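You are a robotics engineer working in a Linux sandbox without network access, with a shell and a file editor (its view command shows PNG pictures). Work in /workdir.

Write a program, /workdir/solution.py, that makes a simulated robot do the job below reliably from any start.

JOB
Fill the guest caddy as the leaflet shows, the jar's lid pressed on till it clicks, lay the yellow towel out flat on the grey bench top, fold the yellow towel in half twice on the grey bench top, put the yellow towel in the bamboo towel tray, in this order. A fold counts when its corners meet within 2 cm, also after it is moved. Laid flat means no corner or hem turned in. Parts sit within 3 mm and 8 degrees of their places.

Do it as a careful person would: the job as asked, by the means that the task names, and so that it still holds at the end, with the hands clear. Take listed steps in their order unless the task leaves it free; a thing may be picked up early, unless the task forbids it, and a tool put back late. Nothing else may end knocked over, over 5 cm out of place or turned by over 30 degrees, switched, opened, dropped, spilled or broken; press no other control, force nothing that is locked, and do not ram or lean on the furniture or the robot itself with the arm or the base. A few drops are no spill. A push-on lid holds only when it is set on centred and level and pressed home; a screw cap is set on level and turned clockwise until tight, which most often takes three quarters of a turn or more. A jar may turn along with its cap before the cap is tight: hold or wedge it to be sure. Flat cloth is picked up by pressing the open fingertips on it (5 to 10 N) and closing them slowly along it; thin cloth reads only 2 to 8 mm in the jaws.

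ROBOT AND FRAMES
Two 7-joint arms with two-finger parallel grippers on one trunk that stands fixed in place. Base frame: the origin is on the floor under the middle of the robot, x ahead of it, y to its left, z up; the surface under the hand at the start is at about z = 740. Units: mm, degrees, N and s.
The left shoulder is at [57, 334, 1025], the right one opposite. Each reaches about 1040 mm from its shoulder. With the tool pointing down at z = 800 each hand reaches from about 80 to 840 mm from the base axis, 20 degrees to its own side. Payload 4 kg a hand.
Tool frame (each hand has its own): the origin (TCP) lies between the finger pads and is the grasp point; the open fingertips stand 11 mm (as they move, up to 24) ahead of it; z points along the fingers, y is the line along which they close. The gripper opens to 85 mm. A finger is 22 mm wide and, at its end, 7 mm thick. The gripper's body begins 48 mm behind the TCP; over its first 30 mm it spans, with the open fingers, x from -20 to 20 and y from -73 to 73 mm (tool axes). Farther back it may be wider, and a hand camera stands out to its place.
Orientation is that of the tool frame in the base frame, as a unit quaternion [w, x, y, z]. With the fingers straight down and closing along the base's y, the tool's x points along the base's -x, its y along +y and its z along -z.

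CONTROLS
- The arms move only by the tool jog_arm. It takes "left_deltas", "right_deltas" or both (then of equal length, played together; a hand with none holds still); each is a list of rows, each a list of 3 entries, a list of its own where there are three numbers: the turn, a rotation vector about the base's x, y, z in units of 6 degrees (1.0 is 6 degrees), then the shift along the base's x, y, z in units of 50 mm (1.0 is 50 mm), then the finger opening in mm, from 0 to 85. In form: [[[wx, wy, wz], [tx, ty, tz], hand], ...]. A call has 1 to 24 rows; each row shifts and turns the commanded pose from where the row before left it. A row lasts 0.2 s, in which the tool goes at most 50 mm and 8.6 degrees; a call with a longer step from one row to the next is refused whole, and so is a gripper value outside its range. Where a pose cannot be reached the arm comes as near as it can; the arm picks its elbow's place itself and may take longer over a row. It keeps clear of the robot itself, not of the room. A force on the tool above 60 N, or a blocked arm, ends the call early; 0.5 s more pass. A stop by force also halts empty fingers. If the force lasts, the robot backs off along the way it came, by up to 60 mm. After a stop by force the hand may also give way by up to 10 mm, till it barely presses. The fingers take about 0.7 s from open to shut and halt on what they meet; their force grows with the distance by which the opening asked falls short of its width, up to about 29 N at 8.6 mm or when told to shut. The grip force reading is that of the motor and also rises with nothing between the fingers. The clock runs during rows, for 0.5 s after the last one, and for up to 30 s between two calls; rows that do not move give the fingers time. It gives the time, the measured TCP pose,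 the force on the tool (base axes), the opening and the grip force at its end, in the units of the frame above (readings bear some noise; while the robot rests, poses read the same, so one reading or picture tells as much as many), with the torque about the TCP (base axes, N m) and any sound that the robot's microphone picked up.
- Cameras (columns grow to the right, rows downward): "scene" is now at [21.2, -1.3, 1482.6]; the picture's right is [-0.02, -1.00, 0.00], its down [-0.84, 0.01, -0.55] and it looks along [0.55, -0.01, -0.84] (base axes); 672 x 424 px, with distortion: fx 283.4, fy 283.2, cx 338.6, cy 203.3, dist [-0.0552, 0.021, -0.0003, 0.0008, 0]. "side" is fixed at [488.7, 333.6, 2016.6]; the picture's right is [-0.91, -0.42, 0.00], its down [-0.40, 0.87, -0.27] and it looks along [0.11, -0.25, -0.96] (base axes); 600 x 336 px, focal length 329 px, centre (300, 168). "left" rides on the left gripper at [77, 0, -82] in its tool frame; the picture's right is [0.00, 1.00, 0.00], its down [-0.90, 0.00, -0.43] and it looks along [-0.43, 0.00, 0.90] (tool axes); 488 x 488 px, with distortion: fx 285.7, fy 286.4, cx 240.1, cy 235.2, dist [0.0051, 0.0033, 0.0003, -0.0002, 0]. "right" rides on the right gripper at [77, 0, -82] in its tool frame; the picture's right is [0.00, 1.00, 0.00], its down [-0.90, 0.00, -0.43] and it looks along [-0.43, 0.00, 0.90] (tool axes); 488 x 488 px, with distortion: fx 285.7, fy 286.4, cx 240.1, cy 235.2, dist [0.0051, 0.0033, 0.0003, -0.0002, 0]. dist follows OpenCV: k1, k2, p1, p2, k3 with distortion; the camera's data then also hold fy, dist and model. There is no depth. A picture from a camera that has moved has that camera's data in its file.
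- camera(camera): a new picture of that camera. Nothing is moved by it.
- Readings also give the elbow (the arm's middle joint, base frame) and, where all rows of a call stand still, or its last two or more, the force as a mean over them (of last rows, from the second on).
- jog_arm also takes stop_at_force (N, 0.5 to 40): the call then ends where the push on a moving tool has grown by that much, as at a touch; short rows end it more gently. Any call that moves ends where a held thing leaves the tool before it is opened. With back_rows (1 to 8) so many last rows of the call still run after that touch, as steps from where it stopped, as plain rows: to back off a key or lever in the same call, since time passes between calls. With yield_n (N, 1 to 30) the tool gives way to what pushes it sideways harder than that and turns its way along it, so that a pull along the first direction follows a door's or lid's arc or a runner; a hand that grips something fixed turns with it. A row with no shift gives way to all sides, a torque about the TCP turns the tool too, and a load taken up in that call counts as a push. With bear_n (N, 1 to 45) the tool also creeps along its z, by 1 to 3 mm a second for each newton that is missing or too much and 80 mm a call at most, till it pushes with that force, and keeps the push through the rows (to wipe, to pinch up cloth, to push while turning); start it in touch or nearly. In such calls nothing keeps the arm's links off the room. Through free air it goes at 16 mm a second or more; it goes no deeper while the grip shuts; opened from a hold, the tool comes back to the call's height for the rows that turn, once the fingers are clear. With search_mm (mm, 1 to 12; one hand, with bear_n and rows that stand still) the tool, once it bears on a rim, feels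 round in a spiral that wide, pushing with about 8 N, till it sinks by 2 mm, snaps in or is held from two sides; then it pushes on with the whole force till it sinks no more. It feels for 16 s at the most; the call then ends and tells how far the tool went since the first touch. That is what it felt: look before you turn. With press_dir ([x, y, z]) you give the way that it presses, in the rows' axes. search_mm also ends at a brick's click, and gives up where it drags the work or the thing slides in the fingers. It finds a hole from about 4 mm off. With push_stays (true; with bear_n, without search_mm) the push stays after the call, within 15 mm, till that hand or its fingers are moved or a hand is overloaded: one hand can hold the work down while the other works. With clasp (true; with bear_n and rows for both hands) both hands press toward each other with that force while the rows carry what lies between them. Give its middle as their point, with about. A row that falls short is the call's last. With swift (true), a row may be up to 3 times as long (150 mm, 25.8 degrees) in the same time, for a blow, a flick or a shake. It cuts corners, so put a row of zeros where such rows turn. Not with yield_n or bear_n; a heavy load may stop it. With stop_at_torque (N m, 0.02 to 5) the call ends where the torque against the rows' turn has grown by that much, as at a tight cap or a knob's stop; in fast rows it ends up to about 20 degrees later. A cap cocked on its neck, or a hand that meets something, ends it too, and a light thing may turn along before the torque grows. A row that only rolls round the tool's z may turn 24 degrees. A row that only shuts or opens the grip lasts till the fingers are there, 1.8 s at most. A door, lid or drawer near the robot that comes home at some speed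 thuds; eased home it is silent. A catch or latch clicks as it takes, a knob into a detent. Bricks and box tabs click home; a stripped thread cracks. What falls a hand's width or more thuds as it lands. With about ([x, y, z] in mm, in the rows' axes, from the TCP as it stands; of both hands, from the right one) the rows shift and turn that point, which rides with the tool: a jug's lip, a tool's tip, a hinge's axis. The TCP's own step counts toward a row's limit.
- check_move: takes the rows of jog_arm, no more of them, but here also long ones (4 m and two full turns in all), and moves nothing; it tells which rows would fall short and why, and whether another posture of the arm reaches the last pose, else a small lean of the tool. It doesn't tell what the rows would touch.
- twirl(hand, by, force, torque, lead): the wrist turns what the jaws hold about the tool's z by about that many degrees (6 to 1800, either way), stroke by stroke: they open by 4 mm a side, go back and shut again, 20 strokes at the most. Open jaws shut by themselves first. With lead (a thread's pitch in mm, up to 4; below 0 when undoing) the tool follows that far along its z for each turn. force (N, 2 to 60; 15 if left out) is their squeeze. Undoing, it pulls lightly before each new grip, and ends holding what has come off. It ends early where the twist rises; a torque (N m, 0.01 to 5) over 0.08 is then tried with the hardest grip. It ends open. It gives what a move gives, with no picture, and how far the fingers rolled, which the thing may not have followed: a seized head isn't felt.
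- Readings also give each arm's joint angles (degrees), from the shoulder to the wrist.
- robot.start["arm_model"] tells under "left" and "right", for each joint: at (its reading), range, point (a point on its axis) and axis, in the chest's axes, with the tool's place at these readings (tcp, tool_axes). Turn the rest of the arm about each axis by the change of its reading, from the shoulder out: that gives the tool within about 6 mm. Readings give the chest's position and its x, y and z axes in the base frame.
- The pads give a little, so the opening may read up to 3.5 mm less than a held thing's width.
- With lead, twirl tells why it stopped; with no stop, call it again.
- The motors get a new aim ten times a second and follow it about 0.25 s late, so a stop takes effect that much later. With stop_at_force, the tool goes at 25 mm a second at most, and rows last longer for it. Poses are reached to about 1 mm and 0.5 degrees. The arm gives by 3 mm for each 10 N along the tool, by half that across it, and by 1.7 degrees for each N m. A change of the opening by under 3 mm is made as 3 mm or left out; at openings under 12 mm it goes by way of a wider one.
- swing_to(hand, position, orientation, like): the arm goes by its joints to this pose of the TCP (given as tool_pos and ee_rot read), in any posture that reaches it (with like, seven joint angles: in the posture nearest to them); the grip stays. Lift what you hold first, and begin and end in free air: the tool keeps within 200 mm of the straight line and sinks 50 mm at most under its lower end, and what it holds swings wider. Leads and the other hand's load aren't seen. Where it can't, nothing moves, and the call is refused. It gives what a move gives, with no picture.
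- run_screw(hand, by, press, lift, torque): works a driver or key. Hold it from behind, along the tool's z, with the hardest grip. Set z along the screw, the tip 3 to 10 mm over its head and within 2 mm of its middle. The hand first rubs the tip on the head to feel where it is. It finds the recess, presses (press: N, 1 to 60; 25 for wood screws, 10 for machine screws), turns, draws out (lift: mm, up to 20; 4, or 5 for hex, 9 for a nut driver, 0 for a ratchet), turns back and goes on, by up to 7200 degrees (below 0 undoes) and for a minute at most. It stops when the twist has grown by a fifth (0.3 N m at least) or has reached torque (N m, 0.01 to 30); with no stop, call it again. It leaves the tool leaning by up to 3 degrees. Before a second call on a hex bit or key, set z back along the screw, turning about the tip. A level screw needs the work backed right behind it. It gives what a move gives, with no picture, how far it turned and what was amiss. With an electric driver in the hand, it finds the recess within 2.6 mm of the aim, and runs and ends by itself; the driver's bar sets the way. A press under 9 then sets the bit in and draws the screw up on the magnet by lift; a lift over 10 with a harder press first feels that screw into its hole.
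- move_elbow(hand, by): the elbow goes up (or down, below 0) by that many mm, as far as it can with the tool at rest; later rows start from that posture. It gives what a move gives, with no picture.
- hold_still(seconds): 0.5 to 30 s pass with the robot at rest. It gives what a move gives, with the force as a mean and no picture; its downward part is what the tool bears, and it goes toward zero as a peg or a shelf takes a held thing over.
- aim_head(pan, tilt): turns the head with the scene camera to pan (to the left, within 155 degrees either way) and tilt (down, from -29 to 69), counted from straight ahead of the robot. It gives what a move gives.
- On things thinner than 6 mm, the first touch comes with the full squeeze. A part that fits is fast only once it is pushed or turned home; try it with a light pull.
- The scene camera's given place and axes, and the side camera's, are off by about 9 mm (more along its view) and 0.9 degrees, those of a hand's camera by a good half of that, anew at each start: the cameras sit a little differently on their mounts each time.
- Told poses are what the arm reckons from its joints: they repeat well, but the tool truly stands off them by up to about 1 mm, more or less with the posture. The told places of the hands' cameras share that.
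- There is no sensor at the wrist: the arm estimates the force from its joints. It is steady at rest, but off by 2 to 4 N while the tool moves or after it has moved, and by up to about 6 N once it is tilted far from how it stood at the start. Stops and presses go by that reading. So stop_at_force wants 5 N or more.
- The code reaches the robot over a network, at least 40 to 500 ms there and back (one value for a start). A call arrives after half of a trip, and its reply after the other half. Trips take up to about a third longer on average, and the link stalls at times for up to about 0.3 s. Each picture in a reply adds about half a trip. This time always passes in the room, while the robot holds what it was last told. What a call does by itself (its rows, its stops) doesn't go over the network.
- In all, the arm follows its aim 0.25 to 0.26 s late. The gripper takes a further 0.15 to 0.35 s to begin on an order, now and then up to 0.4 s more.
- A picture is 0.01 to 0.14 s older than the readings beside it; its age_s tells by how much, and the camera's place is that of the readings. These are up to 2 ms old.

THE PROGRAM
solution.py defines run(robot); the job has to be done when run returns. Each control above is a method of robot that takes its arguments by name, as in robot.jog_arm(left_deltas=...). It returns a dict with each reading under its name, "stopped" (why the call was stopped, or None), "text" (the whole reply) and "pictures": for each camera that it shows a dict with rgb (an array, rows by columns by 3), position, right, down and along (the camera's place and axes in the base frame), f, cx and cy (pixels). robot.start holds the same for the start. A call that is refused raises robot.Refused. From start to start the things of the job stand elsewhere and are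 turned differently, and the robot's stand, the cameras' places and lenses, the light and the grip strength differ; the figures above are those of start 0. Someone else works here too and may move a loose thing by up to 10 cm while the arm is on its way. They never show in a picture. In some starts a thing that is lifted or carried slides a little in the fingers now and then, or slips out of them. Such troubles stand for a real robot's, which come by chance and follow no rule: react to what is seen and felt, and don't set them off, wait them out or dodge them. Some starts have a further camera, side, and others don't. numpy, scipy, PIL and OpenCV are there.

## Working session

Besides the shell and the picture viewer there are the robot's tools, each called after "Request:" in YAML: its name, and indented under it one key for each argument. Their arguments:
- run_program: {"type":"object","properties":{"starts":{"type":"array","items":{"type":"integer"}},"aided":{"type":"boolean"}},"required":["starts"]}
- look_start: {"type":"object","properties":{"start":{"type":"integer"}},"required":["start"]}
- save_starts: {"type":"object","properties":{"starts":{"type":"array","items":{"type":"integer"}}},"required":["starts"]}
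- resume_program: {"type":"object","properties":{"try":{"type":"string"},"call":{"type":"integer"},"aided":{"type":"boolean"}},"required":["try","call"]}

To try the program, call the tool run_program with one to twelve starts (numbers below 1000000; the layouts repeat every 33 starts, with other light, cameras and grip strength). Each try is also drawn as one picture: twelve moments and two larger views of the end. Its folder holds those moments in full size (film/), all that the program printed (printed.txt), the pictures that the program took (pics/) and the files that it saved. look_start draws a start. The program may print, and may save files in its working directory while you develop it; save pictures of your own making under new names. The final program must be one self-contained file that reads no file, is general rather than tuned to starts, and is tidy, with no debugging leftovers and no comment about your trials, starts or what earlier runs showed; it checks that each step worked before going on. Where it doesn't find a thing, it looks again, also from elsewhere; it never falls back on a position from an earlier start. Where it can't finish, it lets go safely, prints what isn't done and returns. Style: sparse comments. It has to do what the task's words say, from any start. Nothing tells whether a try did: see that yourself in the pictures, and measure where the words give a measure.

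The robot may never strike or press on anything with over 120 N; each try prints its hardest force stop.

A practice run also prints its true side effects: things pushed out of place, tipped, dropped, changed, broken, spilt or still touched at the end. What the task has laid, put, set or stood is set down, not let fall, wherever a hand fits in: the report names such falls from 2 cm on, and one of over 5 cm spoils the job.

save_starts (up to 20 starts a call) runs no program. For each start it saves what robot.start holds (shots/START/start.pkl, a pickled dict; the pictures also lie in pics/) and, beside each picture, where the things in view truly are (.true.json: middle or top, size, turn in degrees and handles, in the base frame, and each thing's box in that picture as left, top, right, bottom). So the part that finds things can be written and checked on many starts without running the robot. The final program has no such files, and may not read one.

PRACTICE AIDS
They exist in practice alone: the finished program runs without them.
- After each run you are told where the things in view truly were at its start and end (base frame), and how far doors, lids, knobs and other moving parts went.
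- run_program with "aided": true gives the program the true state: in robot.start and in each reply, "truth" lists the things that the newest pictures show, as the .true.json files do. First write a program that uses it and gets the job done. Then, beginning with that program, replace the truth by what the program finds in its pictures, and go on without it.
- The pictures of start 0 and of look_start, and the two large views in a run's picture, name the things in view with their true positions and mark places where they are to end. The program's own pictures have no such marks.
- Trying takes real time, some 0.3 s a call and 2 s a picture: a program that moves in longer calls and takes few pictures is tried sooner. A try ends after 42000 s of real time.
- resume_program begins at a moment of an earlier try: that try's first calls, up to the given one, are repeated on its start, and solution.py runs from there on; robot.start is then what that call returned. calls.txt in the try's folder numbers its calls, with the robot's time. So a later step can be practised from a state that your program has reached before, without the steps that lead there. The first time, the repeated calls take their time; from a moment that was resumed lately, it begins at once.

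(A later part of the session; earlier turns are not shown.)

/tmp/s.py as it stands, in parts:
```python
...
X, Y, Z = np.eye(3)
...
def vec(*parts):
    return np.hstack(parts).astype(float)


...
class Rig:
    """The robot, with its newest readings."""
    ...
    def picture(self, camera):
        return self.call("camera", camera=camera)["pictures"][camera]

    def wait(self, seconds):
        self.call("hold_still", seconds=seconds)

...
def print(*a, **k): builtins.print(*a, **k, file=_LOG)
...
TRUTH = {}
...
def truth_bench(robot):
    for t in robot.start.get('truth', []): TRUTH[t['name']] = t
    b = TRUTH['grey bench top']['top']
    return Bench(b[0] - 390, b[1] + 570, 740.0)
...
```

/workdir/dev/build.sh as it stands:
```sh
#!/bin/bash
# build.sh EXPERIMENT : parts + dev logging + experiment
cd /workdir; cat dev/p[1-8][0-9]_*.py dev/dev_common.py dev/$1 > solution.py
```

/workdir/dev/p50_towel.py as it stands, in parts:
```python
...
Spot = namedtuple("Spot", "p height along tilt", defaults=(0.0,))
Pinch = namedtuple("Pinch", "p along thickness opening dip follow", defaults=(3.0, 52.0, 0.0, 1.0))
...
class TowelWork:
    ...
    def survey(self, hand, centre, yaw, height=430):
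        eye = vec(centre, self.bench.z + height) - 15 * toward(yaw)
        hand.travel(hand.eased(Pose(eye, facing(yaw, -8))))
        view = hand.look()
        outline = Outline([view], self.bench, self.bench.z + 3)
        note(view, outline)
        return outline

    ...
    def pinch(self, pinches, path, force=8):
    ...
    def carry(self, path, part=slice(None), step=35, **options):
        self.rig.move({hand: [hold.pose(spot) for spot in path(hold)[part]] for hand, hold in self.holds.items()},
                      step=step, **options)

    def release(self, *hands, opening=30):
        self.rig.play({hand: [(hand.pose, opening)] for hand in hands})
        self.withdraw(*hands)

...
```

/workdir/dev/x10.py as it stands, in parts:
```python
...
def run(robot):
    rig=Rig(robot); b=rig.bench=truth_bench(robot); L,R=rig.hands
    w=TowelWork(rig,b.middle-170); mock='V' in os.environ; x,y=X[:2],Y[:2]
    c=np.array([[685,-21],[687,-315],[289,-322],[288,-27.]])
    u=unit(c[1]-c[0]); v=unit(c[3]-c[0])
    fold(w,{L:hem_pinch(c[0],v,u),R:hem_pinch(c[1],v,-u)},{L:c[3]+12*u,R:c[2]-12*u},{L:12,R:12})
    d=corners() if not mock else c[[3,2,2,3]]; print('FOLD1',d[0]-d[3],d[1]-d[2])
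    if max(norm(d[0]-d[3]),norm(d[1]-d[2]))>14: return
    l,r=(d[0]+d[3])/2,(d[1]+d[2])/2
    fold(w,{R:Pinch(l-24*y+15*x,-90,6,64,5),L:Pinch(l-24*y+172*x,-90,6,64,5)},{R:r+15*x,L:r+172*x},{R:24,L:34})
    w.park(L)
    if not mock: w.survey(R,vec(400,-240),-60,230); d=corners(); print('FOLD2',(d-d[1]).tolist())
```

```bash
cd /workdir; cat dev/p35_caddy.py; echo ------; cat dev/x8.py; echo -----; cat dev/p40_outline.py
```

```text
# ---------------------------------------------------------------- filling the caddy

TRAY_FLOOR, TRAY_RIM, CLEAR_HEIGHT = 6.0, 13.0, 100.0
PITCHES = {0: 0, 12: 0.5, -12: 0.8, 22: 1.5, -22: 2, 32: 3, -32: 3.5, 45: 5, -45: 5.5}

# Where each part belongs in the caddy's frame, and how deep it goes in there.
SEATS = {**{part: (standing(x, 70, 8), 18) for part, x in zip(BOTTLES, (-60, -20, 20, 60))},
         JAR: (standing(-40, 8, 8), 18), TUMBLER: (standing(40, 8, 8), 18), LID: (standing(-40, 8, 47.2), 6.8),
         DISH: (standing(0, -60, 8), 6), SOAP: (standing(0, -60, 12), 13)}

# The middle of the pads' contact, the line they close along, and how far they may reach below that middle.
Grip = namedtuple("Grip", "point closing width opening room cost")
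GRIPS = {**dict.fromkeys(BOTTLES, [Grip((0, 0, 48), 0, 28, 40, 11, 0), Grip((0, 0, 73), 0, 19, 31, 6, 2)]),
         JAR: [Grip((0, 0, 35), 0, 48, 60, 12, 0)], TUMBLER: [Grip((0, 0, 62), 0, 50, 62, 15, 0)],
         LID: [Grip((0, 0, 12.5), 0, 48, 60, 4, 0)],
         DISH: [Grip((0, 28, 12.8), 90, 4, 14, 4.2, 0), Grip((44, 0, 12.8), 0, 4, 14, 4.2, 1.5)],
         SOAP: [Grip((0, 0, 17), 90, 40, 50, 5, 0), Grip((0, 0, 17), 0, 70, 82, 5, 2)]}
Transfer = namedtuple("Transfer", "grip tool spin_from spin_to then")


@functools.cache
def gripper_balls(opening):
    """Points (x, y, z, radius) that cover the gripper and its camera."""
    palm, _, *fingers = gripper_blocks(opening, 14)
    points = np.vstack([a + t * (b - a) for part in (palm, *fingers)
                        for a, b in itertools.combinations(part, 2) for t in (0, 0.25, 0.5, 0.75, 1)])
    points = np.unique(points.round(1), axis=0)
    return np.vstack([np.c_[points, np.zeros(len(points))], TOOL_BALLS[TOOL_BALLS[:, 2] < -90]])


def spun(pose, degrees):
    return pose @ standing(0, 0, 0, degrees)


class CaddyWork:
    def __init__(self, rig):
        self.rig, self.hand = rig, rig.left
        self.caddy, self.loose, self.placed = None, {}, {}

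    @property
    def bench(self):
        return self.rig.bench

    def things(self):
        return {**self.loose, **{part: self.caddy @ pose for part, pose in self.placed.items()}}

    def seat(self, part):
        seat = SEATS[part][0]
        under = {LID: JAR, SOAP: DISH}.get(part)
        if under in self.placed:
            seat = Pose(vec(self.placed[under].p[:2], seat.p[2]), seat.R)
        return self.caddy @ seat

    # ---- looking

    def masked(self, view, shape, held=()):
        """The view without the things that may stand in front of a shape."""
        view, eye, things = copy.copy(view), view.camera().p, self.things()
        view.free = view.free.copy()
        for other, pose in [*things.items(), *held]:
            if shape is CADDY or (other is not shape and shape in things and (other, shape) not in ((JAR, LID), (DISH, SOAP))
                                  and norm((pose.p - eye)[:2]) < norm((things[shape].p - eye)[:2])):
                view.hide(pose.apply(other.points), 5)
        return view

    def survey(self, first_views):
        """Finds the caddy, sets the hand camera's seat by it, and finds the walls and the parts."""
        hand = self.hand
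        self.find_caddy()
        views = [hand.look_at(self.caddy.p, yaw, pitch, 270) for yaw, pitch in ((-25, 20), (25, -5), (70, 22), (115, 0))]
        first = search(CADDY, views[1:2], standing(0, 0, self.bench.z)).pose
        sighting = fit(CADDY, first, views, [8, 8, 0.5, 0, 0, 3], (9, 7, 5, 4, 3, 2, 1.5), mount_spread=[4, 4, 4, 0.6, 0.6, 0.6])
        report("calibration", CADDY, sighting, hand.mount)
        if not sighting.good:
            raise Trouble("the caddy does not keep its place from picture to picture")
        self.caddy = sighting.pose
        views = [hand.look_at(self.bench.at(440, 430, 30), yaw, pitch, 300) for yaw, pitch in ((90, 8), (40, 18))]
        self.rig.bench = find_bench(first_views + views)
        report("bench", vars(self.bench))
        for part in PARTS:
            sighting = search(part, views, standing(0, 0, self.bench.z + TRAY_FLOOR))
            report("survey", part, sighting)
            if sighting.good:
                self.loose[part] = sighting.pose

    def find_caddy(self):
        for x, y, yaw in ((370, 160, 25), (330, 0, 0), (330, 300, 70)):
            view = self.hand.look_at(self.bench.at(x, y), yaw, 0, 430)
            sighting = search(CADDY, [view], standing(0, 0, self.bench.z))
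            report("find", CADDY, sighting)
            if sighting.good:
                self.caddy = sighting.pose
                return
        raise Trouble("the caddy was not found")

    def find_part(self, part):
        """Looks for a part that is not where it was last seen."""
        last = self.loose.pop(part, None)
        targets = [self.bench.at(*place) for place in ((430, 420), (370, 180), (180, 330), (200, 0))]
        for target in ([vec(last.p[:2], self.bench.z)] if last else []) + targets:
            views = [self.hand.look_at(target, yaw, 8, 330) for yaw in (80, 20)]
            sightings = [search(part, views, standing(0, 0, self.bench.z + z)) for z in (0, TRAY_FLOOR)]
            sighting = max(sightings, key=lambda s: s.merit)
            report("find", part, sighting)
            if sighting.good:
                self.loose[part] = sighting.pose
                return
        raise Trouble(f"the {part.name} was not found")

    def check_caddy(self, view, held=()):
        """Takes up the caddy's place from a picture; false if it is not to be seen there."""
        view = self.masked(view, CADDY, held)
        sighting = fit(CADDY, self.caddy, [view], [1, 1, 0, 0, 0, 0.7])
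        report("caddy", CADDY, sighting, sighting.pose.p - self.caddy.p)
        if sighting.support < 0.55:
            sighting = search(CADDY, [view], standing(0, 0, self.caddy.p[2]))
            report("caddy again", CADDY, sighting)
        if sighting.support < 0.55 or sighting.seen < 0.12:
            return False
        self.caddy = sighting.pose
        return True

    # ---- planning

    def clearance(self, tool, opening, part, floor):
        balls = gripper_balls(opening)
        points, radii = tool.apply(balls[:, :3]), balls[:, 3]
        gaps = [self.bench.room(points) - 5, points[:, 2] - floor, CADDY.distance(self.caddy, points)]
        gaps += [other.distance(pose, points) for other, pose in self.things().items()
                 if other is not part and norm((pose.p - tool.p)[:2]) < 180]
        gaps = np.min(gaps, axis=0) - radii
        return gaps.min(), gaps[points[:, 2] > points[:, 2].min() + 14].min()

    def lifted(self, tool, pose):
        return tool.shifted(Z * (self.bench.z + CLEAR_HEIGHT - pose.p[2]))

    def plan(self, part):
        """The grip and the turns about the part's axis that best suit both ends of its way."""
        hand, source, seat = self.hand, self.loose[part], self.seat(part)
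        spins = range(0, 360, part.period or 15)

        def options(pose, tool, grip, floor):
            for spin in spins:
                down = spun(pose, spin) @ tool
                wrists = [at.apply([0, 0, -hand.chain.lengths[2]]) for at in (down, self.lifted(down, pose))]
                span = max(norm(wrist - hand.chain.shoulder) for wrist in wrists)
                room = self.bench.room(wrists[0]) - 46
                if span < 722 and room > 15 and down.R[2, 2] < -0.6:
                    tips, rest = self.clearance(down, grip.opening, part, floor)
                    if tips > (-3 if part is SOAP else 0.5) and rest > 2:
                        yield max(0, span - 685) / 10 + max(0, 12 - rest) / 2.5 + max(0, 60 - room) / 15, spin, down

        ranked = []
        for grip, side, pitch in itertools.product(GRIPS[part], (90, -90) if part is DISH else (90,), PITCHES):
            R = facing(grip.closing + side, pitch)
            beyond = (grip.room - 11 * abs(R[2, 0])) / -R[2, 2]
            tool = Pose(grip.point + (beyond - tip_ahead(grip.width)) * R[:, 2], R)
            ends = list(options(seat, tool, grip, self.bench.z))
            for a, b in itertools.product(options(source, tool, grip, source.p[2] + 1) if ends else (), ends):
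                turning = norm(rotvec(b[2].R @ a[2].R.T))
                aside = norm(self.caddy.inverse().apply(b[2].apply([60, 0, 0]))[:2])
                cost = grip.cost + PITCHES[pitch] * max(1, 8 / grip.room) + a[0] + b[0] + turning / 120 + aside / 100
                if turning < 165:
                    ranked.append((cost + norm(rotvec(a[2].R @ hand.pose.R.T)) / 200, grip, tool, a, b))
        best, chosen = np.inf, None
        for tried, (cost, grip, tool, a, b) in enumerate(sorted(ranked, key=lambda entry: entry[0])[:150]):
            if cost >= best or (chosen and tried > 25):
                break
            then = [a[2], self.lifted(a[2], source), self.lifted(b[2], seat), b[2]]
            strain = hand.route(then[1], then)[0]
            if strain < 10 and cost + strain < best:
                best, chosen = cost + strain, Transfer(grip, tool, a[1], b[1], then)
                note = (round(cost, 1), round(strain, 1), grip.point, 'pitch', round(np.degrees(np.arccos(-tool.R[2, 2]))), 'yaw', round(wrap(a[2].yaw + 180)), round(wrap(b[2].yaw + 180)), tried)
        if chosen is None:
            raise Trouble(f"there is no way to take the {part.name}")
        report("plan", part.name, note)
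        return chosen

    # ---- handling

    def take(self, part):
        """Picks a part up; gives the transfer that was chosen."""
        hand = self.hand
        for _ in range(4):
            if part not in self.loose:
                self.find_part(part)
            transfer, before = self.plan(part), self.loose[part]
            hand.travel(transfer.then[1], transfer.then, grip=85)
            view = self.masked(hand.look(), part)
            sighting = search(part, [view], standing(0, 0, before.p[2]), before.p, 8)
            report("hover", part, sighting, sighting.pose.p - before.p)
            if not sighting.good:
                self.find_part(part)
                continue
            yaw = before.yaw + wrap(sighting.pose.yaw - before.yaw, part.period or 1e-6)
            self.loose[part] = pose = standing(*sighting.pose.p, yaw)
            if pose.steps_to(before, 6, 5) < 1:
                break
        else:
            raise Trouble(f"the {part.name} does not keep its place")
        down = spun(pose, transfer.spin_from) @ transfer.tool
        hand.move(down.shifted(Z * max(25, part.size[2] - transfer.grip.point[2] + 22)), grip=transfer.grip.opening)
        hand.move(down, step=5, stop_at_force=10)
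        if self.rig.stopped:
            self.rise()
            del self.loose[part]
            raise Trouble(f"something is in the way at the {part.name}")
        hand.home_in(down, 0.6, 2)
        hand.set_grip(0)
        report("grip", part.name, hand.opening, (hand.pose.p - down.p))
        if not max(1.5, transfer.grip.width - 5) < hand.opening < transfer.grip.width + 3:
            hand.set_grip(transfer.grip.opening)
            self.rise()
            del self.loose[part]
            raise Trouble(f"the {part.name} was missed")
        # The pads centre the part between them and leave it where it was along them.
        held = hand.pose.inverse() @ spun(pose, transfer.spin_from)
        ideal = transfer.tool.inverse()
        return transfer, Pose(vec(held.p[0], ideal.p[1], held.p[2]), ideal.R)

    def rise(self):
        pose = self.hand.pose
        self.hand.move(pose.at_height(max(pose.p[2], self.bench.z + CLEAR_HEIGHT + 35)), may_stop=True)

    def gauge(self, part, held, view):
        """How a part really sits in the fingers."""
        tool = self.hand.pose
        sighting = fit(part, tool @ held, [view], [0.6, 0.6, 0.5, 0.15, 0.4, 0.4], axes=tool.R)
        seen = tool.inverse() @ sighting.pose
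        report("gauge", part, sighting, seen.p - held.p, rotvec(seen.R @ held.R.T))
        wide = fit(part, tool @ held, [view], [5, 0.7, 5, 0.2, 5, 0.7], (12, 9, 6, 4, 3, 2, 1.5), tool.R)
        slid = tool.inverse() @ wide.pose
        report("gauge wide", part, wide, slid.p - held.p, rotvec(slid.R @ held.R.T))
        return slid if wide.support > sighting.support + 0.12 else seen

    def put(self, part):
        hand, depth = self.hand, SEATS[part][1]
        transfer, held = self.take(part)
        last = self.loose.pop(part)
        try:
            hand.move(self.lifted(hand.pose, last), step=25)
            for _ in range(3):
                seat = spun(self.seat(part), transfer.spin_to)
                hand.move(self.lifted(seat @ held.inverse(), seat), step=30)
                view = hand.look()
                held = self.gauge(part, held, view)
                if not self.check_caddy(view, [(part, hand.pose @ held)]):
                    raise Trouble("the caddy is not where it was")
                if norm(self.seat(part).p - seat.p) < 6:
                    break
            home = spun(self.seat(part), transfer.spin_to) @ held.inverse()
            self.insert(part, home, depth)
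        except Trouble:
            report("lost", part.name, hand.opening, self.rig.text[-300:])
            self.rig.picture("scene"); self.rig.picture("left")
            self.loose[part] = last
            raise
        hand.set_grip(transfer.grip.opening)
        hand.move(self.lifted(hand.pose, self.seat(part)))
        hand.set_grip(85)
        self.placed[part] = SEATS[part][0]
        view = hand.look()
        self.check_caddy(view)
        sighting = fit(part, self.seat(part), [self.masked(view, part)], [2, 2, 0, 0, 0, 2], (4, 3, 2, 1.5))
        report("placed", part, sighting, self.caddy.inverse().apply(sighting.pose.p) - SEATS[part][0].p)
        report("placed z", part, fit(part, self.seat(part), [self.masked(view, part)], [2, 2, 3, 0, 0, 2], (4, 3, 2, 1.5)))
        if sighting.good:
            self.placed[part] = self.caddy.inverse() @ sighting.pose

    def insert(self, part, home, depth):
        hand = self.hand
        above = home.shifted(Z * (depth + 4))
        hand.move(above, step=20)
        hand.home_in(above, 0.35)
        hand.move(home.shifted(-2 * Z), step=2.5, stop_at_force=6)
        short = hand.pose.p[2] - home.p[2]
        report("insert", part.name, round(short, 1), hand.pose.p - home.p, hand.force, self.rig.stopped)
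        if part is LID or short > 3.5:
            hand.stay(2, bear_n=25 if part is LID else 10, search_mm=4, press_dir=[0, 0, -1])
            report("search", part.name, hand.pose.p - home.p, hand.force, self.rig.text[-400:])
        if part is LID:
            hand.stay(6, bear_n=42, press_dir=[0, 0, -1])
            report("press", part.name, hand.pose.p - home.p, hand.force, self.rig.text[-400:])
------
@guarded
def run(robot):
    rig=Rig(robot); L,R=rig.hands
    first=[View(p) for n,p in robot.start['pictures'].items() if n not in ('left','right')]
    b=rig.bench=find_bench(first)
    if b.room(L.pose.p)<120: L.shift(Y*(b.room(L.pose.p)-120))
    TowelWork(rig,0).park(R)
    w=CaddyWork(rig); w.survey(first)
    for part in PARTS:
        for attempt in range(2):
            try: w.put(part); break
            except Trouble as e:
                print('Trouble',e)
                if L.grip==0 and L.opening>2: return
                w.rise()
    rig.picture('scene')
-----


# ---------------------------------------------------------------- seeing the towel

TOWEL_SHORT, TOWEL_LONG = 294.0, 392.0
Corner = namedtuple("Corner", "p inward angle sides")


def yellowness(rgb, grey):
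    """Above 1 for the towel, below 1 for wood; glare pales them both."""
    r, g, b = np.moveaxis(rgb / grey, -1, 0)
    return (np.minimum(r, g) - b) / (np.maximum(r, g) + 0.08) / np.interp(rgb[..., 0], [190, 245], [0.41, 0.315])


def fit_line(points):
    middle = points.mean(0)
    along = np.linalg.svd(points - middle, full_matrices=False)[2][0]
    return middle, along * np.sign(along @ (points[-1] - points[0]))


def cross(a, b):
    return a[..., 0] * b[..., 1] - a[..., 1] * b[..., 0]


def meet(first, second):
    (p, u), (q, v) = first, second
    return p + u * cross(q - p, v) / cross(u, v)


class Outline:
    """The towel's silhouette, laid on a level plane."""

    def __init__(self, views, bench, z, cell=1.5):
        grid = Grid(bench.front - 60, bench.front + BENCH_DEPTH - 60, bench.right, bench.left, cell)
        score, seen = np.zeros(grid.shape), np.zeros(grid.shape, bool)
        for view in views:
            rgb, valid = view.plan(grid, z)
            fresh = valid & ~seen
            score[fresh] = yellowness(rgb[fresh], view.grey(bench))
            seen |= valid
        core = cv2.morphologyEx((score > 1).astype(np.uint8), cv2.MORPH_OPEN, np.ones((3, 3)))
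        count, labels = cv2.connectedComponents(cv2.dilate(core, np.ones((5, 5))) & (score > 0.6))
        weight = np.bincount(labels[core > 0], minlength=count)
        if weight.max() * cell ** 2 < 600:
            raise Trouble("the towel is not in sight")
        mask = (labels == weight.argmax()).astype(np.uint8)
        cells = max(cv2.findContours(mask, cv2.RETR_EXTERNAL, cv2.CHAIN_APPROX_NONE)[0], key=len)[:, 0, ::-1]
        blind = cv2.dilate((~seen).astype(np.uint8), np.ones((7, 7)), borderValue=1)[tuple(cells.T)] > 0
        rim = gaussian_filter1d(grid.place(cells), 1.2, axis=0, mode="wrap")
        run = np.cumsum(np.linalg.norm(rim - np.roll(rim, 1, 0), axis=1))
        marks = np.arange(run[0], run[-1])
        self.rim = np.c_[np.interp(marks, run, rim[:, 0]), np.interp(marks, run, rim[:, 1])]
        self.blind = np.interp(marks, run, blind) > 0
        if cross(self.rim, np.roll(self.rim, -1, 0)).sum() < 0:
            self.rim, self.blind = self.rim[::-1], self.blind[::-1]
        self.area = cross(self.rim, np.roll(self.rim, -1, 0)).sum() / 2
        self.middle = grid.place(np.argwhere(mask).mean(0))
        self.corners = self.find_corners()

    def depth(self, point):
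        """How far inside the silhouette a point lies."""
        return cv2.pointPolygonTest(self.rim.astype(np.float32), tuple(map(float, point[:2])), True)

    def straight_run(self, start, way):
        """The rim points from one of them on, as far as they keep to a line."""
        order = (start + way * np.arange(min(450, len(self.rim) // 2))) % len(self.rim)
        points, end = self.rim[order], 20
        while end + 5 < len(points) and not self.blind[order[end:end + 5]].any():
            chord = unit(points[end + 5] - points[3])
            if np.abs(cross(points[3:end + 5] - points[3], chord)).max() > 2.5 + end / 70:
                break
            end += 5
        return points[3:end]

    def find_corners(self):
        back, ahead = np.roll(self.rim, 20, 0) - self.rim, np.roll(self.rim, -20, 0) - self.rim
        angles = np.degrees(np.arctan2(cross(ahead, back), (ahead * back).sum(1))) % 360
        sharpest = minimum_filter1d(angles, 31, mode="wrap")
        clear = ~maximum_filter1d(self.blind, 41, mode="wrap")
        corners = []
        for i in np.flatnonzero((angles == sharpest) & (angles < 140) & clear):
            runs = [self.straight_run(i, way) for way in (1, -1)]
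            (_, u), (_, v) = lines = [fit_line(run[:50]) for run in runs]
            tip = meet(*lines) if abs(cross(u, v)) > 0.3 else self.rim[i]
            tip = tip if norm(tip - self.rim[i]) < 8 else self.rim[i]
            angle = np.degrees(np.arccos(np.clip(u @ v, -1, 1)))
            corners.append(Corner(tip, unit(u + v), angle, [run[-1] - tip for run in runs]))
        return corners
```

```bash
cd /workdir; cat dev/old_p50.py; echo ------; cat dev/x3.py; echo -----; cat dev/x9.py; echo -----; cat dev/mock.py; ls runs
```

```text
# ---------------------------------------------------------------- handling the towel

PINCH_OPENING = 36.0
TWISTS = {180: 0, 0: 1, 135: 3, -135: 3, 45: 3.5, -45: 3.5, 90: 4, -90: 4}
LEANS = {0: 0, 18: 1.5, -18: 1.5}
Spot = namedtuple("Spot", "p height inward")


class Hold:
    """How a hand pinches a corner: how far in, and how it is turned against the corner's middle line."""

    def __init__(self, hand, corner, twist, lean, thickness):
        self.hand, self.twist, self.lean = hand, twist, lean
        self.depth = np.clip((35 if twist % 180 else 28) / np.tan(np.radians(corner.angle / 2)), 26, 60)
        self.aside = 0
        if FOLD and twist % 90:
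            closing = 1 if twist % 180 == 45 else -1
            self.depth, self.aside = 30, -closing * 11
        self.down = self.pose(Spot(corner.p, thickness + 6, heading(corner.inward)), level=True)

    def offset(self, inward):
        return (self.depth * toward(inward) + self.aside * toward(inward + 90))[:2]

    def pose(self, spot, level=False):
        """The tool's pose with the corner at a spot."""
        R = facing(spot.inward + self.twist, self.lean)
        tips = vec(spot.p + self.offset(spot.inward), self.hand.rig.bench.z + spot.height)
        pose = self.hand.eased(Pose(tips - 24 * R[:, 2], R), R[:, 1] if level else None)
        return pose.shifted(Z * (11 * abs(pose.R[2, 0]) + (PINCH_OPENING / 2 + 7) * abs(pose.R[2, 1])))

    @property
    def place(self):
        return self.hand.pose.apply([0, 0, 24])[:2]

FOLD = False
class TowelWork:
    def __init__(self, rig, lane):
        self.rig, self.bench, self.lane = rig, rig.bench, lane
        self.holds = {}

    def at(self, x, y):
        return vec(self.bench.front + x, self.bench.middle + y)

    def park(self, hand):
        place = vec(self.bench.front + 170, self.bench.middle + hand.side * 360, self.bench.z + 280)
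        hand.travel(hand.eased(Pose(place, facing(hand.side * 80))))

    def survey(self, hand, centre, yaw, height=430):
        eye = vec(centre, self.bench.z + height) - 15 * toward(yaw)
        hand.travel(hand.eased(Pose(eye, facing(yaw, -8))))
        view = hand.look()
        outline = Outline([view], self.bench, self.bench.z + 3)
        note(view, outline)
        return outline

    def plan(self, corners, path, thickness, twists):
        """Holds for the corners that let the hands follow the path, which gives the spots for a hold."""
        @functools.cache
        def option(hand, twist, lean):
            if hand not in corners:
                hold, q = self.holds[hand], hand.joints
                poses = [hand.pose, hand.pose, *map(hold.pose, path(hold))]
                strain = min(hand.strain(hand.chain.follow(q, poses)), 9)
            else:
                hold = Hold(hand, corners[hand], twist, lean, thickness)
                poses = [hold.down.shifted(100 * Z), hold.down, *map(hold.pose, path(hold))]
                strain, q, _ = hand.route(poses[0], poses[1:], heed=len(corners) == 1)
            return strain, hold, poses, strain < 10 and [hand.chain.body(q) for q in hand.chain.stations(q, poses)]

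        hands = [hand for hand in self.rig.hands[::-1] if hand in corners or hand in self.holds]
        choices = itertools.product(*[[((twist, lean), twists[hand][twist] + LEANS[lean])
                                       for twist in twists[hand] for lean in LEANS] if hand in corners else [((0, 0), 0)]
                                      for hand in hands])
        best, chosen = np.inf, None
        for choice in sorted(choices, key=lambda choice: sum(cost for _, cost in choice)):
            cost = sum(cost for _, cost in choice)
            if cost + 1.5 * len(hands) >= best:
                break
            options = [option(hand, *manner) for hand, (manner, _) in zip(hands, choice)]
            if all(bodies for *_, bodies in options):
                gap = min(map(apart, options[0][3], options[1][3])) if len(hands) == 2 else np.inf
                cost += sum(strain for strain, *_ in options) + max(0, 30 - gap) / 5
                if gap > 12 and cost < best:
                    best, chosen = cost, [(hold, poses) for _, hold, poses, _ in options if hold.hand in corners]
        if chosen is None:
            raise Trouble("the towel cannot be taken there")
        print('   plan', round(best, 1), [(h.hand.name, int(h.twist), h.lean) for h, _ in chosen])
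        return chosen

    def pinch(self, corners, path, thickness=3.0, twists=None, force=7):
        chosen = self.plan(corners, path, thickness, twists or dict.fromkeys(corners, TWISTS))
        for hold, poses in chosen:
            hold.hand.travel(poses[0], poses[1:], grip=PINCH_OPENING)
            self.holds[hold.hand] = hold
        self.rig.move({hold.hand: [hold.down] for hold, _ in chosen}, step=30)
        openings = [PINCH_OPENING, *np.linspace(PINCH_OPENING, 0, 8)[1:], 0]
        self.rig.play({hand: [(hand.pose, opening) for opening in openings] for hand in corners},
                      bear_n=force, press_dir=[0, 0, -1])
        if min(hand.opening for hand in corners) < 2.2:
            raise Trouble("the pinch caught no cloth")

    def carry(self, path, part=slice(None), step=35, **options):
        self.rig.move({hand: [hold.pose(spot) for spot in path(hold)[part]] for hand, hold in self.holds.items()},
                      step=step, **options)

    def release(self, *hands):
        self.rig.play({hand: [(hand.pose, PINCH_OPENING)] for hand in hands})
        self.rig.move({hand: [hand.pose.shifted(100 * Z)] for hand in hands})
        for hand in hands:
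            self.holds.pop(hand, None)

    def shake(self, by, times=2):
        self.rig.play({hand: [(hand.pose.shifted(sign * by), 0) for sign in [1, -1] * times + [0]]
                       for hand in self.holds}, swift=True)

    def abreast(self, stations, y, inward):
        """A path for corners side by side; inward is the left one's, and the right one's mirrors it."""
        return lambda hold: [Spot(vec(self.bench.front + x, y + hold.hand.side * span / 2), height,
                                  hold.hand.side * inward) for x, height, span in stations]

    def trail(self, corner, caddy):
        """Lifts the towel by one corner and lays it down in a line behind the right hand."""
        end = self.at(100, -470)
        lines = [unit(self.at(x, 0) - end) for x in range(150, 400, 20)]
        along = max(lines, key=lambda u: min(norm(end + 540 * u - caddy), 190) - u[0])
        way = [Spot(corner.p, 150, heading(corner.inward))]
        way += [Spot(end + along * run, height, heading(along)) for run, height in ((520, 500), (275, 255), (30, 25), (0, 12))]
        self.pinch({self.rig.right: corner}, lambda hold: way)
        self.carry(lambda hold: way[:2], step=40)
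        self.rig.wait(1)
        self.carry(lambda hold: way[2:])

    def open_up(self, tip):
        """With one corner held, takes the opposite one and lays the diagonal so that the other two show."""
        left, right = self.rig.hands
        span, y = np.hypot(TOWEL_SHORT, TOWEL_LONG) - 12, self.bench.middle - 175
        path = self.abreast([(220, 200, span - 20), (280, 310, span - 15), (280, 310, span), (350, 270, span), (230, 150, span),
                             (100, 35, span), (70, 14, span)], y, -90)
        self.pinch({left: tip}, path)
        self.carry(path, slice(2))
        self.rig.picture("scene")
        self.carry(self.abreast([(280, 310, span + 50)], y, -90), step=3, stop_at_force=5)
        print("span", norm(self.holds[left].place - self.holds[right].place), [h.depth for h in self.holds.values()])
        self.carry(path, slice(2, 3))
        self.shake(45 * Z)
        self.rig.picture("scene")
        self.carry(path, slice(3, 4))
        self.rig.wait(1)
        self.carry(path, slice(4, None), step=25)

    def lay_flat(self, corners):
        """Hangs the towel by a short hem and lays it down away from the robot."""
        span = TOWEL_SHORT - 4
        path = self.abreast([(190, 200, span - 20), (110, 420, span - 15), (80, 400, span), (130, 330, span),
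                             (420, 50, span), (472, 12, span)], self.lane, -135)
        self.pinch(corners, path)
        self.carry(path, slice(2))
        self.rig.picture("scene")
        self.carry(self.abreast([(110, 420, span + 50)], self.lane, -135), step=3, stop_at_force=5)
        print("span", norm(self.holds[self.rig.left].place - self.holds[self.rig.right].place), [h.depth for h in self.holds.values()])
        self.carry(path, slice(2, 3))
        self.rig.wait(1)
        self.rig.picture("scene")
        self.carry(path, slice(3, None), step=25)
        self.release(*self.rig.hands)

    def fold(self, pairs, thickness, short, style):
        """Brings a corner in each hand over onto its partner."""
        def path(hold):
            corner, partner = pairs[hold.hand]
            inward, across = heading(corner.inward), unit(partner.p - corner.p)
            reach = norm(partner.p - corner.p) - 2 * hold.offset(inward) @ across - short
            return [Spot(corner.p + t * reach * across, 2 * thickness + 8 + reach * lift, inward)
                    for t, lift in ((0.08, 0.12), (0.38, 0.4), (0.58, 0.4), (0.9, 0.12), (1, 0))]

        global FOLD
        FOLD = True
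        twists = {}
        for hand, (corner, partner) in pairs.items():
            t = 45 * np.sign(wrap(heading(partner.p - corner.p) - heading(corner.inward)))
            t = [0, t, -t][style]
            twists[hand] = {wrap(t + 180): 0, t: 1}
        self.pinch({hand: pair[0] for hand, pair in pairs.items()}, path, thickness, twists)
        self.carry(path, slice(3), step=25)
        self.rig.picture("scene")
        self.carry(path, slice(3, None), step=20)
        self.rig.picture("scene")
        self.release(*pairs)
------
import os
def nearest(o,p): return min(o.corners,key=lambda c:norm(c.p-p)+abs(c.angle-90))
def run(robot):
    N=int(os.environ.get('N') or os.getcwd().split('start')[-1]) if 'start' in os.getcwd() or os.environ.get('N') else 0
    print('variant',N%3,os.getcwd())
    rig=Rig(robot); b=rig.bench=truth_bench(robot); L,R=rig.hands
    w=TowelWork(rig,b.middle-170)
    if b.room(L.pose.p)<120: L.shift(Y*(b.room(L.pose.p)-120))
    w.park(L)
    o=w.survey(R,w.at(420,-130),-60,380)
    c=max(o.corners,key=lambda c:norm(c.p-o.middle)-2*abs(c.angle-90))
    w.trail(c,vec(TRUTH['walnut guest caddy']['centre'][:2])); rig.picture('scene')
    o=w.survey(L,w.at(170,-70),70,330)
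    A=w.holds[R].place; c=max(o.corners,key=lambda c:norm(c.p-A)); print('length',norm(c.p-A))
    w.open_up(c); rig.picture('scene'); w.release(R)
    o=w.survey(R,w.at(220,-190),-60,400); rig.picture('scene')
    C=w.holds[L].place; c=nearest(o,C+[240,-155]); print('peak',c.p,norm(c.p-C))
    w.lay_flat({R:c}); w.park(L)
    o=w.survey(R,w.at(260,-165),-90,460); rig.picture('scene')
    k=[nearest(o,w.at(x,y)) for x in (70,470) for y in (-15,-315)]
    if o.area<105000: return
    w.fold({L:(k[0],k[2]),R:(k[1],k[3])},3,15,N%3); w.park(L)
    o=w.survey(R,w.at(370,-165),-60,330); rig.picture('scene')
    k=[nearest(o,w.at(x,y)) for x in (270,470) for y in (-15,-315)]
    w.fold({R:(k[2],k[3]),L:(k[0],k[1])},8,15,N%3); w.park(L)
    o=w.survey(R,w.at(370,-240),-60,250); rig.picture('scene')
-----
SHOW_TOWEL=True
def corners(): return np.array(TRUTH['yellow towel']['own_corners'],float)[:,:2]
@guarded
def run(robot):
    rig=Rig(robot); b=rig.bench=truth_bench(robot); L,R=rig.hands
    w=TowelWork(rig,b.middle-170)
    c=np.array([[685,-29],[714,-322],[324,-359],[295,-66.]])
    u=unit(c[2]-c[3]); v=unit(c[0]-c[3])
    w.drag({L:(c[3]+22*u+22*v,vec(262,-55)),R:(c[2]-22*u+22*v,vec(262,-305))}); rig.picture('scene')
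    c=corners() if 'V' not in os.environ else np.array([[632,-33],[632,-327],[240,-327],[240,-33.]])
    u=unit(c[2]-c[3]); v=unit(c[0]-c[3])
    w.drag({L:(c[0]+22*u-22*v,vec(665,-42)),R:(c[1]-22*u-22*v,vec(665,-292))}); rig.picture('scene')
-----
import pickle,json,glob,sys,time
class Mock:
    class Refused(Exception): pass
    def __init__(s,i,ns):
        s.ns=ns; s.start=pickle.load(open(f'/workdir/shots/{i}/start.pkl','rb')); T={}
        for f in glob.glob(f'/workdir/shots/{i}/pics/*.true.json'):
            for t in json.load(open(f))['things']: T[t['name']]=t
        s.start['truth']=list(T.values()); np=ns['np']
        s.st={k:v for k,v in s.start.items() if k not in('arm_model','pictures')}
        s.ch={h:ns['Chain'](s.start['arm_model'][h],np.array(s.start['chest position'])) for h in('left','right')}
        s.q={h:np.array(s.start['arm_model'][h]['at']) for h in s.ch}
    def rep(s):
        for h in s.ch:
            p=s.ch[h].forward(s.q[h])[0]; x,y,z,w=s.ns['Rotation'].from_matrix(p.R).as_quat()
            s.st.update({h+'_tool_pos':list(p.p),h+'_ee_rot':[w,x,y,z],h+'_joint angles':list(s.q[h])})
        s.st['text']=''; return dict(s.st,pictures={})
    def jog_arm(s,**k):
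        np=s.ns['np']
        for h in s.ch:
            rows=k.get(h+'_deltas')
            if not rows: continue
            assert len(rows)<=24
            p=s.ch[h].forward(s.q[h])[0]; worst=99
            for w,t,g in rows:
                k3=3 if k.get('swift') else 1; assert np.linalg.norm(w)*6<=8.6*k3 and np.linalg.norm(t)<=1.0001*k3
                p=s.ns['Pose'](p.p+50*np.array(t),s.ns['turn'](w,6)@p.R)
                s.q[h],e=s.ch[h].settle(s.q[h],p,10); worst=min(worst,s.ch[h].margin(s.q[h]) if e<3 else -99)
            if worst<3: print('   !!!!! LIMIT',h,worst)
            s.st[h+'_opening']=max(g,3.5)
        gap=s.ns['apart'](*[s.ch[h].body(s.q[h]) for h in s.ch])
        if gap<25: print('   !!!!! ARMS',round(gap))
        return s.rep()
    def swing_to(s,hand,position,orientation,like):
        s.q[hand]=s.ns['np'].array(like); return s.rep()
    def hold_still(s,seconds): return s.rep()
    def camera(s,camera): return {'pictures':{camera:s.start['pictures'][camera]},'stopped':None,'text':''}
if __name__=='__main__':
    ns={}; exec(compile(open(sys.argv[2] if len(sys.argv)>2 else '/workdir/solution.py').read(),'solution.py','exec'),ns)
    t=time.time(); ns['run'](Mock(int(sys.argv[1]),ns)); print(time.time()-t)
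003_start0
004_start0
005_start0
006_start0
007_start0
007_start1
007_start2
008_start0
008_start1
008_start10
008_start11
008_start2
008_start3
008_start4
008_start5
008_start6
008_start7
008_start8
008_start9
009_start11
010_start11
011_start11
012_start11
013_start11
014_start11
015_start11
016_start11
017_start33
017_start34
017_start35
017_start36
017_start37
017_start38
017_start39
017_start40
017_start41
017_start42
017_start49
017_start63
018_start11
019_start11
020_start11
021_start11
022_start11
023_start11
```

```bash
cd /workdir; sed -i 's/^    l,r=(d\[0\]+d\[3\])\/2,(d\[1\]+d\[2\])\/2/    w.park(L); l,r=(d[0]+d[3])\/2,(d[1]+d[2])\/2/' dev/x10.py; dev/build.sh x10.py; V=0 N=11 python3 dev/mock.py 11 | grep -E "LIMIT|ARMS|plan|Error|Trouble"; cat dev/g.sh dev/lg.sh dev/strip.py dev/mont.py
```

```text
   plan 2.2 [('right', 90, 0), ('left', -90, 0)]
   plan 5.9 [('right', 90, 0), ('left', -90, 16)]
#!/bin/bash
# g.sh RUNPREFIX REGEX [width]
cd /workdir/runs; for d in $1*; do grep -E "$2" $d/log.txt | sed -e 's/  */ /g' -e 's/\[ /[/g' -e "s/^/${d##*start}:/" | cut -c1-${3:-160}; done
#!/bin/bash
# lg.sh RUNDIR [regex] : short view of a log
grep -E "${2:-FOLD|bear_n|stopped|ELBOW|Trouble|Error|camera scene|outline|plan}" $1/log.txt | sed -e 's/j\[[^]]*\]//g' -e "s/{'bear_n.*-1\]}//" -e 's/  */ /g' | cut -c1-${3:-200}
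import cv2,numpy as np,glob,sys
# strip.py cols rundir first last : pictures of a run in one sheet
cols=int(sys.argv[1]); fs=[f for f in sorted(glob.glob(sys.argv[2]+'/pics/*.png')) if not f.split('/')[-1].startswith('000')][int(sys.argv[3]):int(sys.argv[4]) or None]
ims=[]
for f in fs:
    im=cv2.imread(f); im=im[50:290,300:540] if 'scene' in f else im[30:400,60:430]
    im=cv2.resize(im,(300,300),interpolation=cv2.INTER_CUBIC); cv2.putText(im,f.split('/')[-1][:-4],(3,12),0,.45,(0,0,255)); ims.append(im)
while len(ims)%cols: ims.append(ims[0]*0)
cv2.imwrite('/workdir/v/a.png',np.vstack([np.hstack(ims[i:i+cols]) for i in range(0,len(ims),cols)]))
import sys, cv2, numpy as np, os
# usage: mont.py out cols scale rot files...
out,cols,scale,rot=sys.argv[1],int(sys.argv[2]),float(sys.argv[3]),int(sys.argv[4])
ims=[]
for f in sys.argv[5:]:
    im=cv2.imread(f)
    if rot: im=np.ascontiguousarray(im[::-1,::-1])
    im=cv2.resize(im,None,fx=scale,fy=scale,interpolation=cv2.INTER_CUBIC if scale>1 else cv2.INTER_AREA)
    cv2.putText(im,os.path.basename(f)[:-4],(4,14),0,0.5,(0,0,255),1)
    ims.append(im)
H=max(i.shape[0] for i in ims); W=max(i.shape[1] for i in ims)
ims=[cv2.copyMakeBorder(i,0,H-i.shape[0],0,W-i.shape[1],cv2.BORDER_CONSTANT) for i in ims]
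while len(ims)%cols: ims.append(ims[0]*0)
cv2.imwrite(out,np.vstack([np.hstack(ims[r:r+cols]) for r in range(0,len(ims),cols)]))
```

Request:
resume_program:
  try: "018_start11"
  call: 58
  aided: true

```text
start 11: the program ran to its end; ended at 207 s after 34 calls; force stops 0; side effects: none; picture: runs/024_start11/film.png
truly, at the start (base frame, mm): walnut guest caddy middle [614.0, 190.0, 753.0], turned -112.0 degrees; green shampoo bottle middle [730.0, 430.0, 786.0], turned -86.0 degrees; yellow conditioner bottle middle [723.0, 519.0, 786.0], turned -86.0 degrees; blue shower gel bottle middle [733.0, 385.0, 786.0], turned -86.0 degrees; pink body milk bottle middle [727.0, 475.0, 786.0], turned -86.0 degrees; cotton pad jar middle [655.0, 494.0, 769.0], turned -86.0 degrees; white tumbler middle [662.0, 399.0, 785.0], turned -86.0 degrees; guest soap dish middle [523.0, 472.0, 754.0], turned -86.0 degrees; lavender soap bar middle [588.0, 484.0, 758.0], turned -86.0 degrees; wooden jar lid middle [592.0, 394.0, 754.0], turned -86.0 degrees; yellow towel middle [622.0, -98.0, 762.0], its own corners [[636.0, 6.0, 743.0], [538.0, -87.0, 754.0], [489.0, -192.0, 744.0], [680.0, -18.0, 766.0]], 25% lying open; grey bench top top [600.0, -10.0, 740.0], turned -90.0 degrees; bamboo towel tray top [630.0, -450.0, 746.0], turned -90.0 degrees; cream toiletries tray middle [624.0, 442.0, 746.0], turned -86.0 degrees
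truly, at the end (base frame, mm): walnut guest caddy middle [614.0, 190.0, 753.0], turned -112.0 degrees; green shampoo bottle middle [730.0, 430.0, 786.0], turned -86.0 degrees; yellow conditioner bottle middle [723.0, 519.0, 786.0], turned -86.0 degrees; blue shower gel bottle middle [733.0, 385.0, 786.0], turned -86.0 degrees; pink body milk bottle middle [727.0, 475.0, 786.0], turned -86.0 degrees; cotton pad jar middle [655.0, 494.0, 769.0], turned -86.0 degrees; white tumbler middle [662.0, 399.0, 785.0], turned -86.0 degrees; guest soap dish middle [523.0, 472.0, 754.0], turned -86.0 degrees; lavender soap bar middle [588.0, 484.0, 758.0], turned -86.0 degrees; wooden jar lid middle [592.0, 394.0, 754.0], turned -86.0 degrees; yellow towel middle [391.0, -257.0, 752.0], its own corners [[298.0, -344.0, 748.0], [293.0, -312.0, 749.0], [301.0, -318.0, 743.0], [301.0, -324.0, 756.0]], 29% lying open; grey bench top top [600.0, -10.0, 740.0], turned -90.0 degrees; bamboo towel tray top [630.0, -450.0, 746.0], turned -90.0 degrees; cream toiletries tray middle [624.0, 442.0, 746.0], turned -86.0 degrees; bamboo towel tray middle [630.0, -450.0, 754.0], turned -90.0 degrees
```

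```bash
cd /workdir; dev/lg.sh runs/024_start11 "FOLD|camera|bear_n|Trouble|outline"; python3 dev/strip.py 4 runs/024_start11 0 0
```

```text
#4 jog_a t=144.8 w=52 l [635.3 -33.4 767.3] F[2. 1.1 9.1] o4.3 r [ 638.3 -304.6 767.9] F[ 2.9 0.2 10.5] o4.8 
#7 camera right ('[[359, -28, 753], [359, -319, 752], [298, -324, 743], [295, -30, 753]]', 0.5, 777.0)
#10 camera left ('[[358, -27, 755], [353, -321, 762], [298, -324, 743], [295, -30, 753]]', 0.5, 773.0)
#11 camera right ('[[358, -27, 755], [353, -321, 762], [298, -324, 743], [295, -30, 753]]', 0.5, 773.0)
#14 camera left ('[[289, -30, 749], [290, -318, 751], [298, -324, 743], [294, -27, 745]]', 0.51, 756.0)
#15 camera right ('[[289, -30, 749], [290, -318, 751], [298, -324, 743], [294, -27, 745]]', 0.51, 756.0)
FOLD1 [-5. -3.] [-8. 6.]
#20 jog_a t=182.8 w=254 l [471.4 -78.6 770.6] F[-0.8 0.9 11.3] o8.4 r [308.5 -78.5 769. ] F[ 2.1 -4. 20.1] o7.9 
#23 camera right ('[[299, -261, 782], [293, -312, 752], [301, -318, 743], [311, -260, 773]]', 0.25, 813.0)
#26 camera right ('[[298, -344, 746], [293, -312, 749], [301, -318, 743], [301, -324, 756]]', 0.29, 774.0)
#27 camera left ('[[298, -344, 749], [293, -312, 749], [301, -318, 743], [301, -324, 756]]', 0.29, 774.0)
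#30 camera right ('[[298, -344, 748], [293, -312, 749], [301, -318, 743], [301, -324, 756]]', 0.29, 774.0)
#31 camera left ('[[298, -344, 748], [293, -312, 749], [301, -318, 743], [301, -324, 756]]', 0.29, 774.0)
#34 camera right ('[[298, -344, 748], [293, -312, 749], [301, -318, 743], [301, -324, 756]]', 0.29, 774.0)
 outline area 27939 blind 0.24 [ 302. -353.] a96 s99/164 [ 505. -191.] a89 s165/110 [ 295. -187.] a88 s164/199
FOLD2 [[5.0, -32.0], [0.0, 0.0], [8.0, -6.0], [8.0, -12.0]]
```

View /workdir/v/a.png

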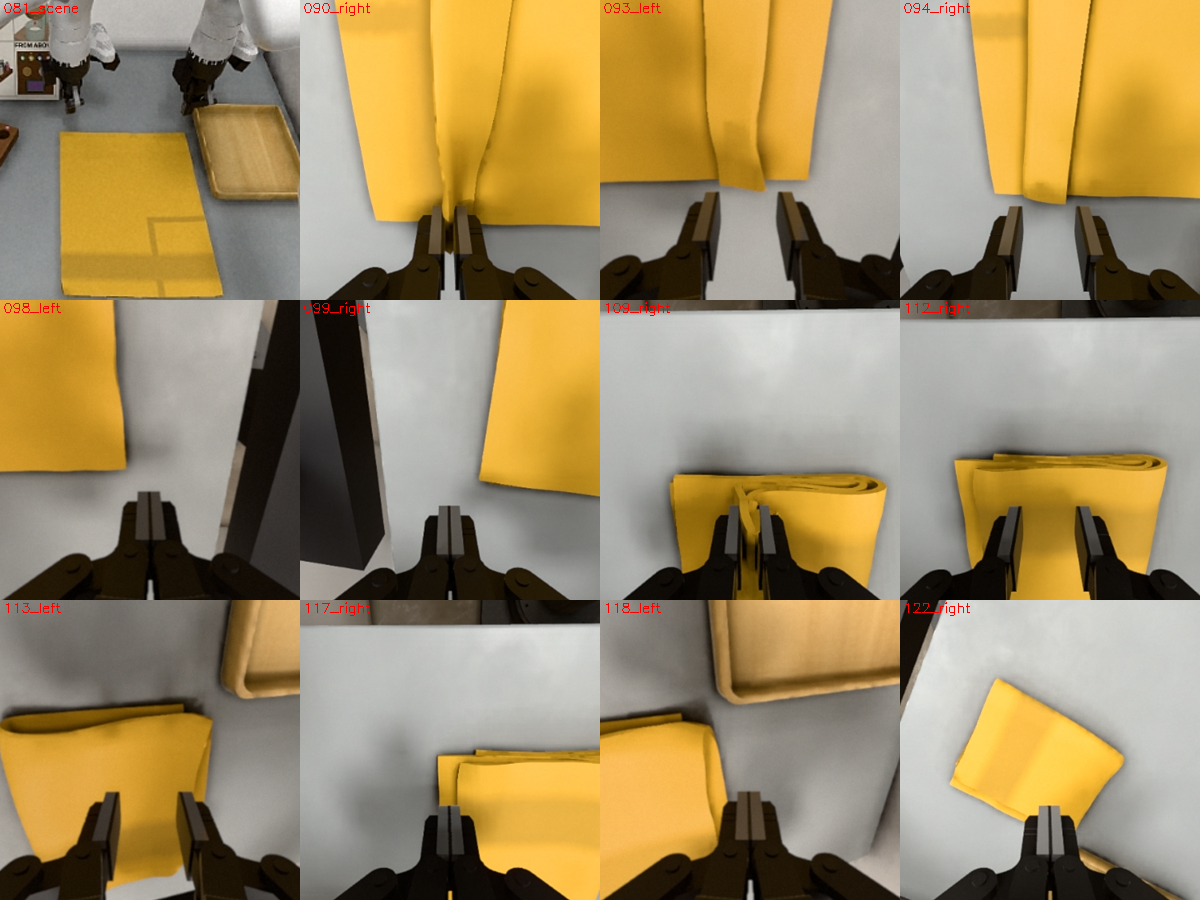

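```bash
cd /workdir; tail -3 runs/024_start11/calls.txt | cut -c1-150; cat > dev/x11.py <<'E'
SHOW_TOWEL=True
def corners(): return np.array(TRUTH['yellow towel']['own_corners'],float)[:,:2]
@guarded
def run(robot):
    rig=Rig(robot); b=rig.bench=truth_bench(robot); L,R=rig.hands
    w=TowelWork(rig,b.middle-170); mock='V' in os.environ; x,y=X[:2],Y[:2]
    path=lambda hold:[Spot(vec(px,py),h,0) for px,py,h in ((400,-235,90),(400,-285,160),(420,-300,205),(630,-500,205),(630,-525,170),(630,-510,135),(630,-440,85),(630,-385,30))]
    w.pinch({R:Pinch(vec(400,-207),0,18,70,0,0)},path,10)
    w.carry(path,slice(3),step=20); rig.picture('scene')
    w.carry(path,slice(3,5),step=25); rig.wait(1); rig.picture('scene')
    w.carry(path,slice(5,None),step=15); rig.picture('scene'); rig.picture('right')
    w.release(R,opening=60); rig.picture('right')
    if not mock: w.survey(R,vec(610,-450),-60,230); d=corners(); print('FOLD2',(d-d[1]).tolist())
E
dev/build.sh x11.py; V=0 N=11 python3 dev/mock.py 11 | grep -E "LIMIT|ARMS|plan|Error|Trouble"
```

```text
90 204.0 s jog_arm
91 206.4 s jog_arm
92 206.6 s camera
   plan 1.6 [('right', -90, 16)]
```

Request:
resume_program:
  try: "024_start11"
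  call: 92
  aided: true

```text
start 11: the program ran to its end; ended at 233 s after 16 calls; force stops 0; side effects: none; picture: runs/025_start11/film.png
truly, at the start (base frame, mm): walnut guest caddy middle [614.0, 190.0, 753.0], turned -112.0 degrees; green shampoo bottle middle [730.0, 430.0, 786.0], turned -86.0 degrees; yellow conditioner bottle middle [723.0, 519.0, 786.0], turned -86.0 degrees; blue shower gel bottle middle [733.0, 385.0, 786.0], turned -86.0 degrees; pink body milk bottle middle [727.0, 475.0, 786.0], turned -86.0 degrees; cotton pad jar middle [655.0, 494.0, 769.0], turned -86.0 degrees; white tumbler middle [662.0, 399.0, 785.0], turned -86.0 degrees; guest soap dish middle [523.0, 472.0, 754.0], turned -86.0 degrees; lavender soap bar middle [588.0, 484.0, 758.0], turned -86.0 degrees; wooden jar lid middle [592.0, 394.0, 754.0], turned -86.0 degrees; yellow towel middle [622.0, -98.0, 762.0], its own corners [[636.0, 6.0, 743.0], [538.0, -87.0, 754.0], [489.0, -192.0, 744.0], [680.0, -18.0, 766.0]], 25% lying open; grey bench top top [600.0, -10.0, 740.0], turned -90.0 degrees; bamboo towel tray top [630.0, -450.0, 746.0], turned -90.0 degrees; cream toiletries tray middle [624.0, 442.0, 746.0], turned -86.0 degrees
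truly, at the end (base frame, mm): walnut guest caddy middle [614.0, 190.0, 753.0], turned -112.0 degrees; green shampoo bottle middle [730.0, 430.0, 786.0], turned -86.0 degrees; yellow conditioner bottle middle [723.0, 519.0, 786.0], turned -86.0 degrees; blue shower gel bottle middle [733.0, 385.0, 786.0], turned -86.0 degrees; pink body milk bottle middle [727.0, 475.0, 786.0], turned -86.0 degrees; cotton pad jar middle [655.0, 494.0, 769.0], turned -86.0 degrees; white tumbler middle [662.0, 399.0, 785.0], turned -86.0 degrees; guest soap dish middle [523.0, 472.0, 754.0], turned -86.0 degrees; lavender soap bar middle [588.0, 484.0, 758.0], turned -86.0 degrees; wooden jar lid middle [592.0, 394.0, 754.0], turned -86.0 degrees; yellow towel middle [392.0, -256.0, 752.0], its own corners [[297.0, -341.0, 746.0], [293.0, -309.0, 749.0], [301.0, -314.0, 743.0], [299.0, -320.0, 756.0]], 28% lying open; grey bench top top [600.0, -10.0, 740.0], turned -90.0 degrees; bamboo towel tray top [630.0, -450.0, 746.0], turned -90.0 degrees; bamboo towel tray middle [630.0, -450.0, 754.0], turned -90.0 degrees; cream toiletries tray middle [624.0, 442.0, 746.0], turned -86.0 degrees
```

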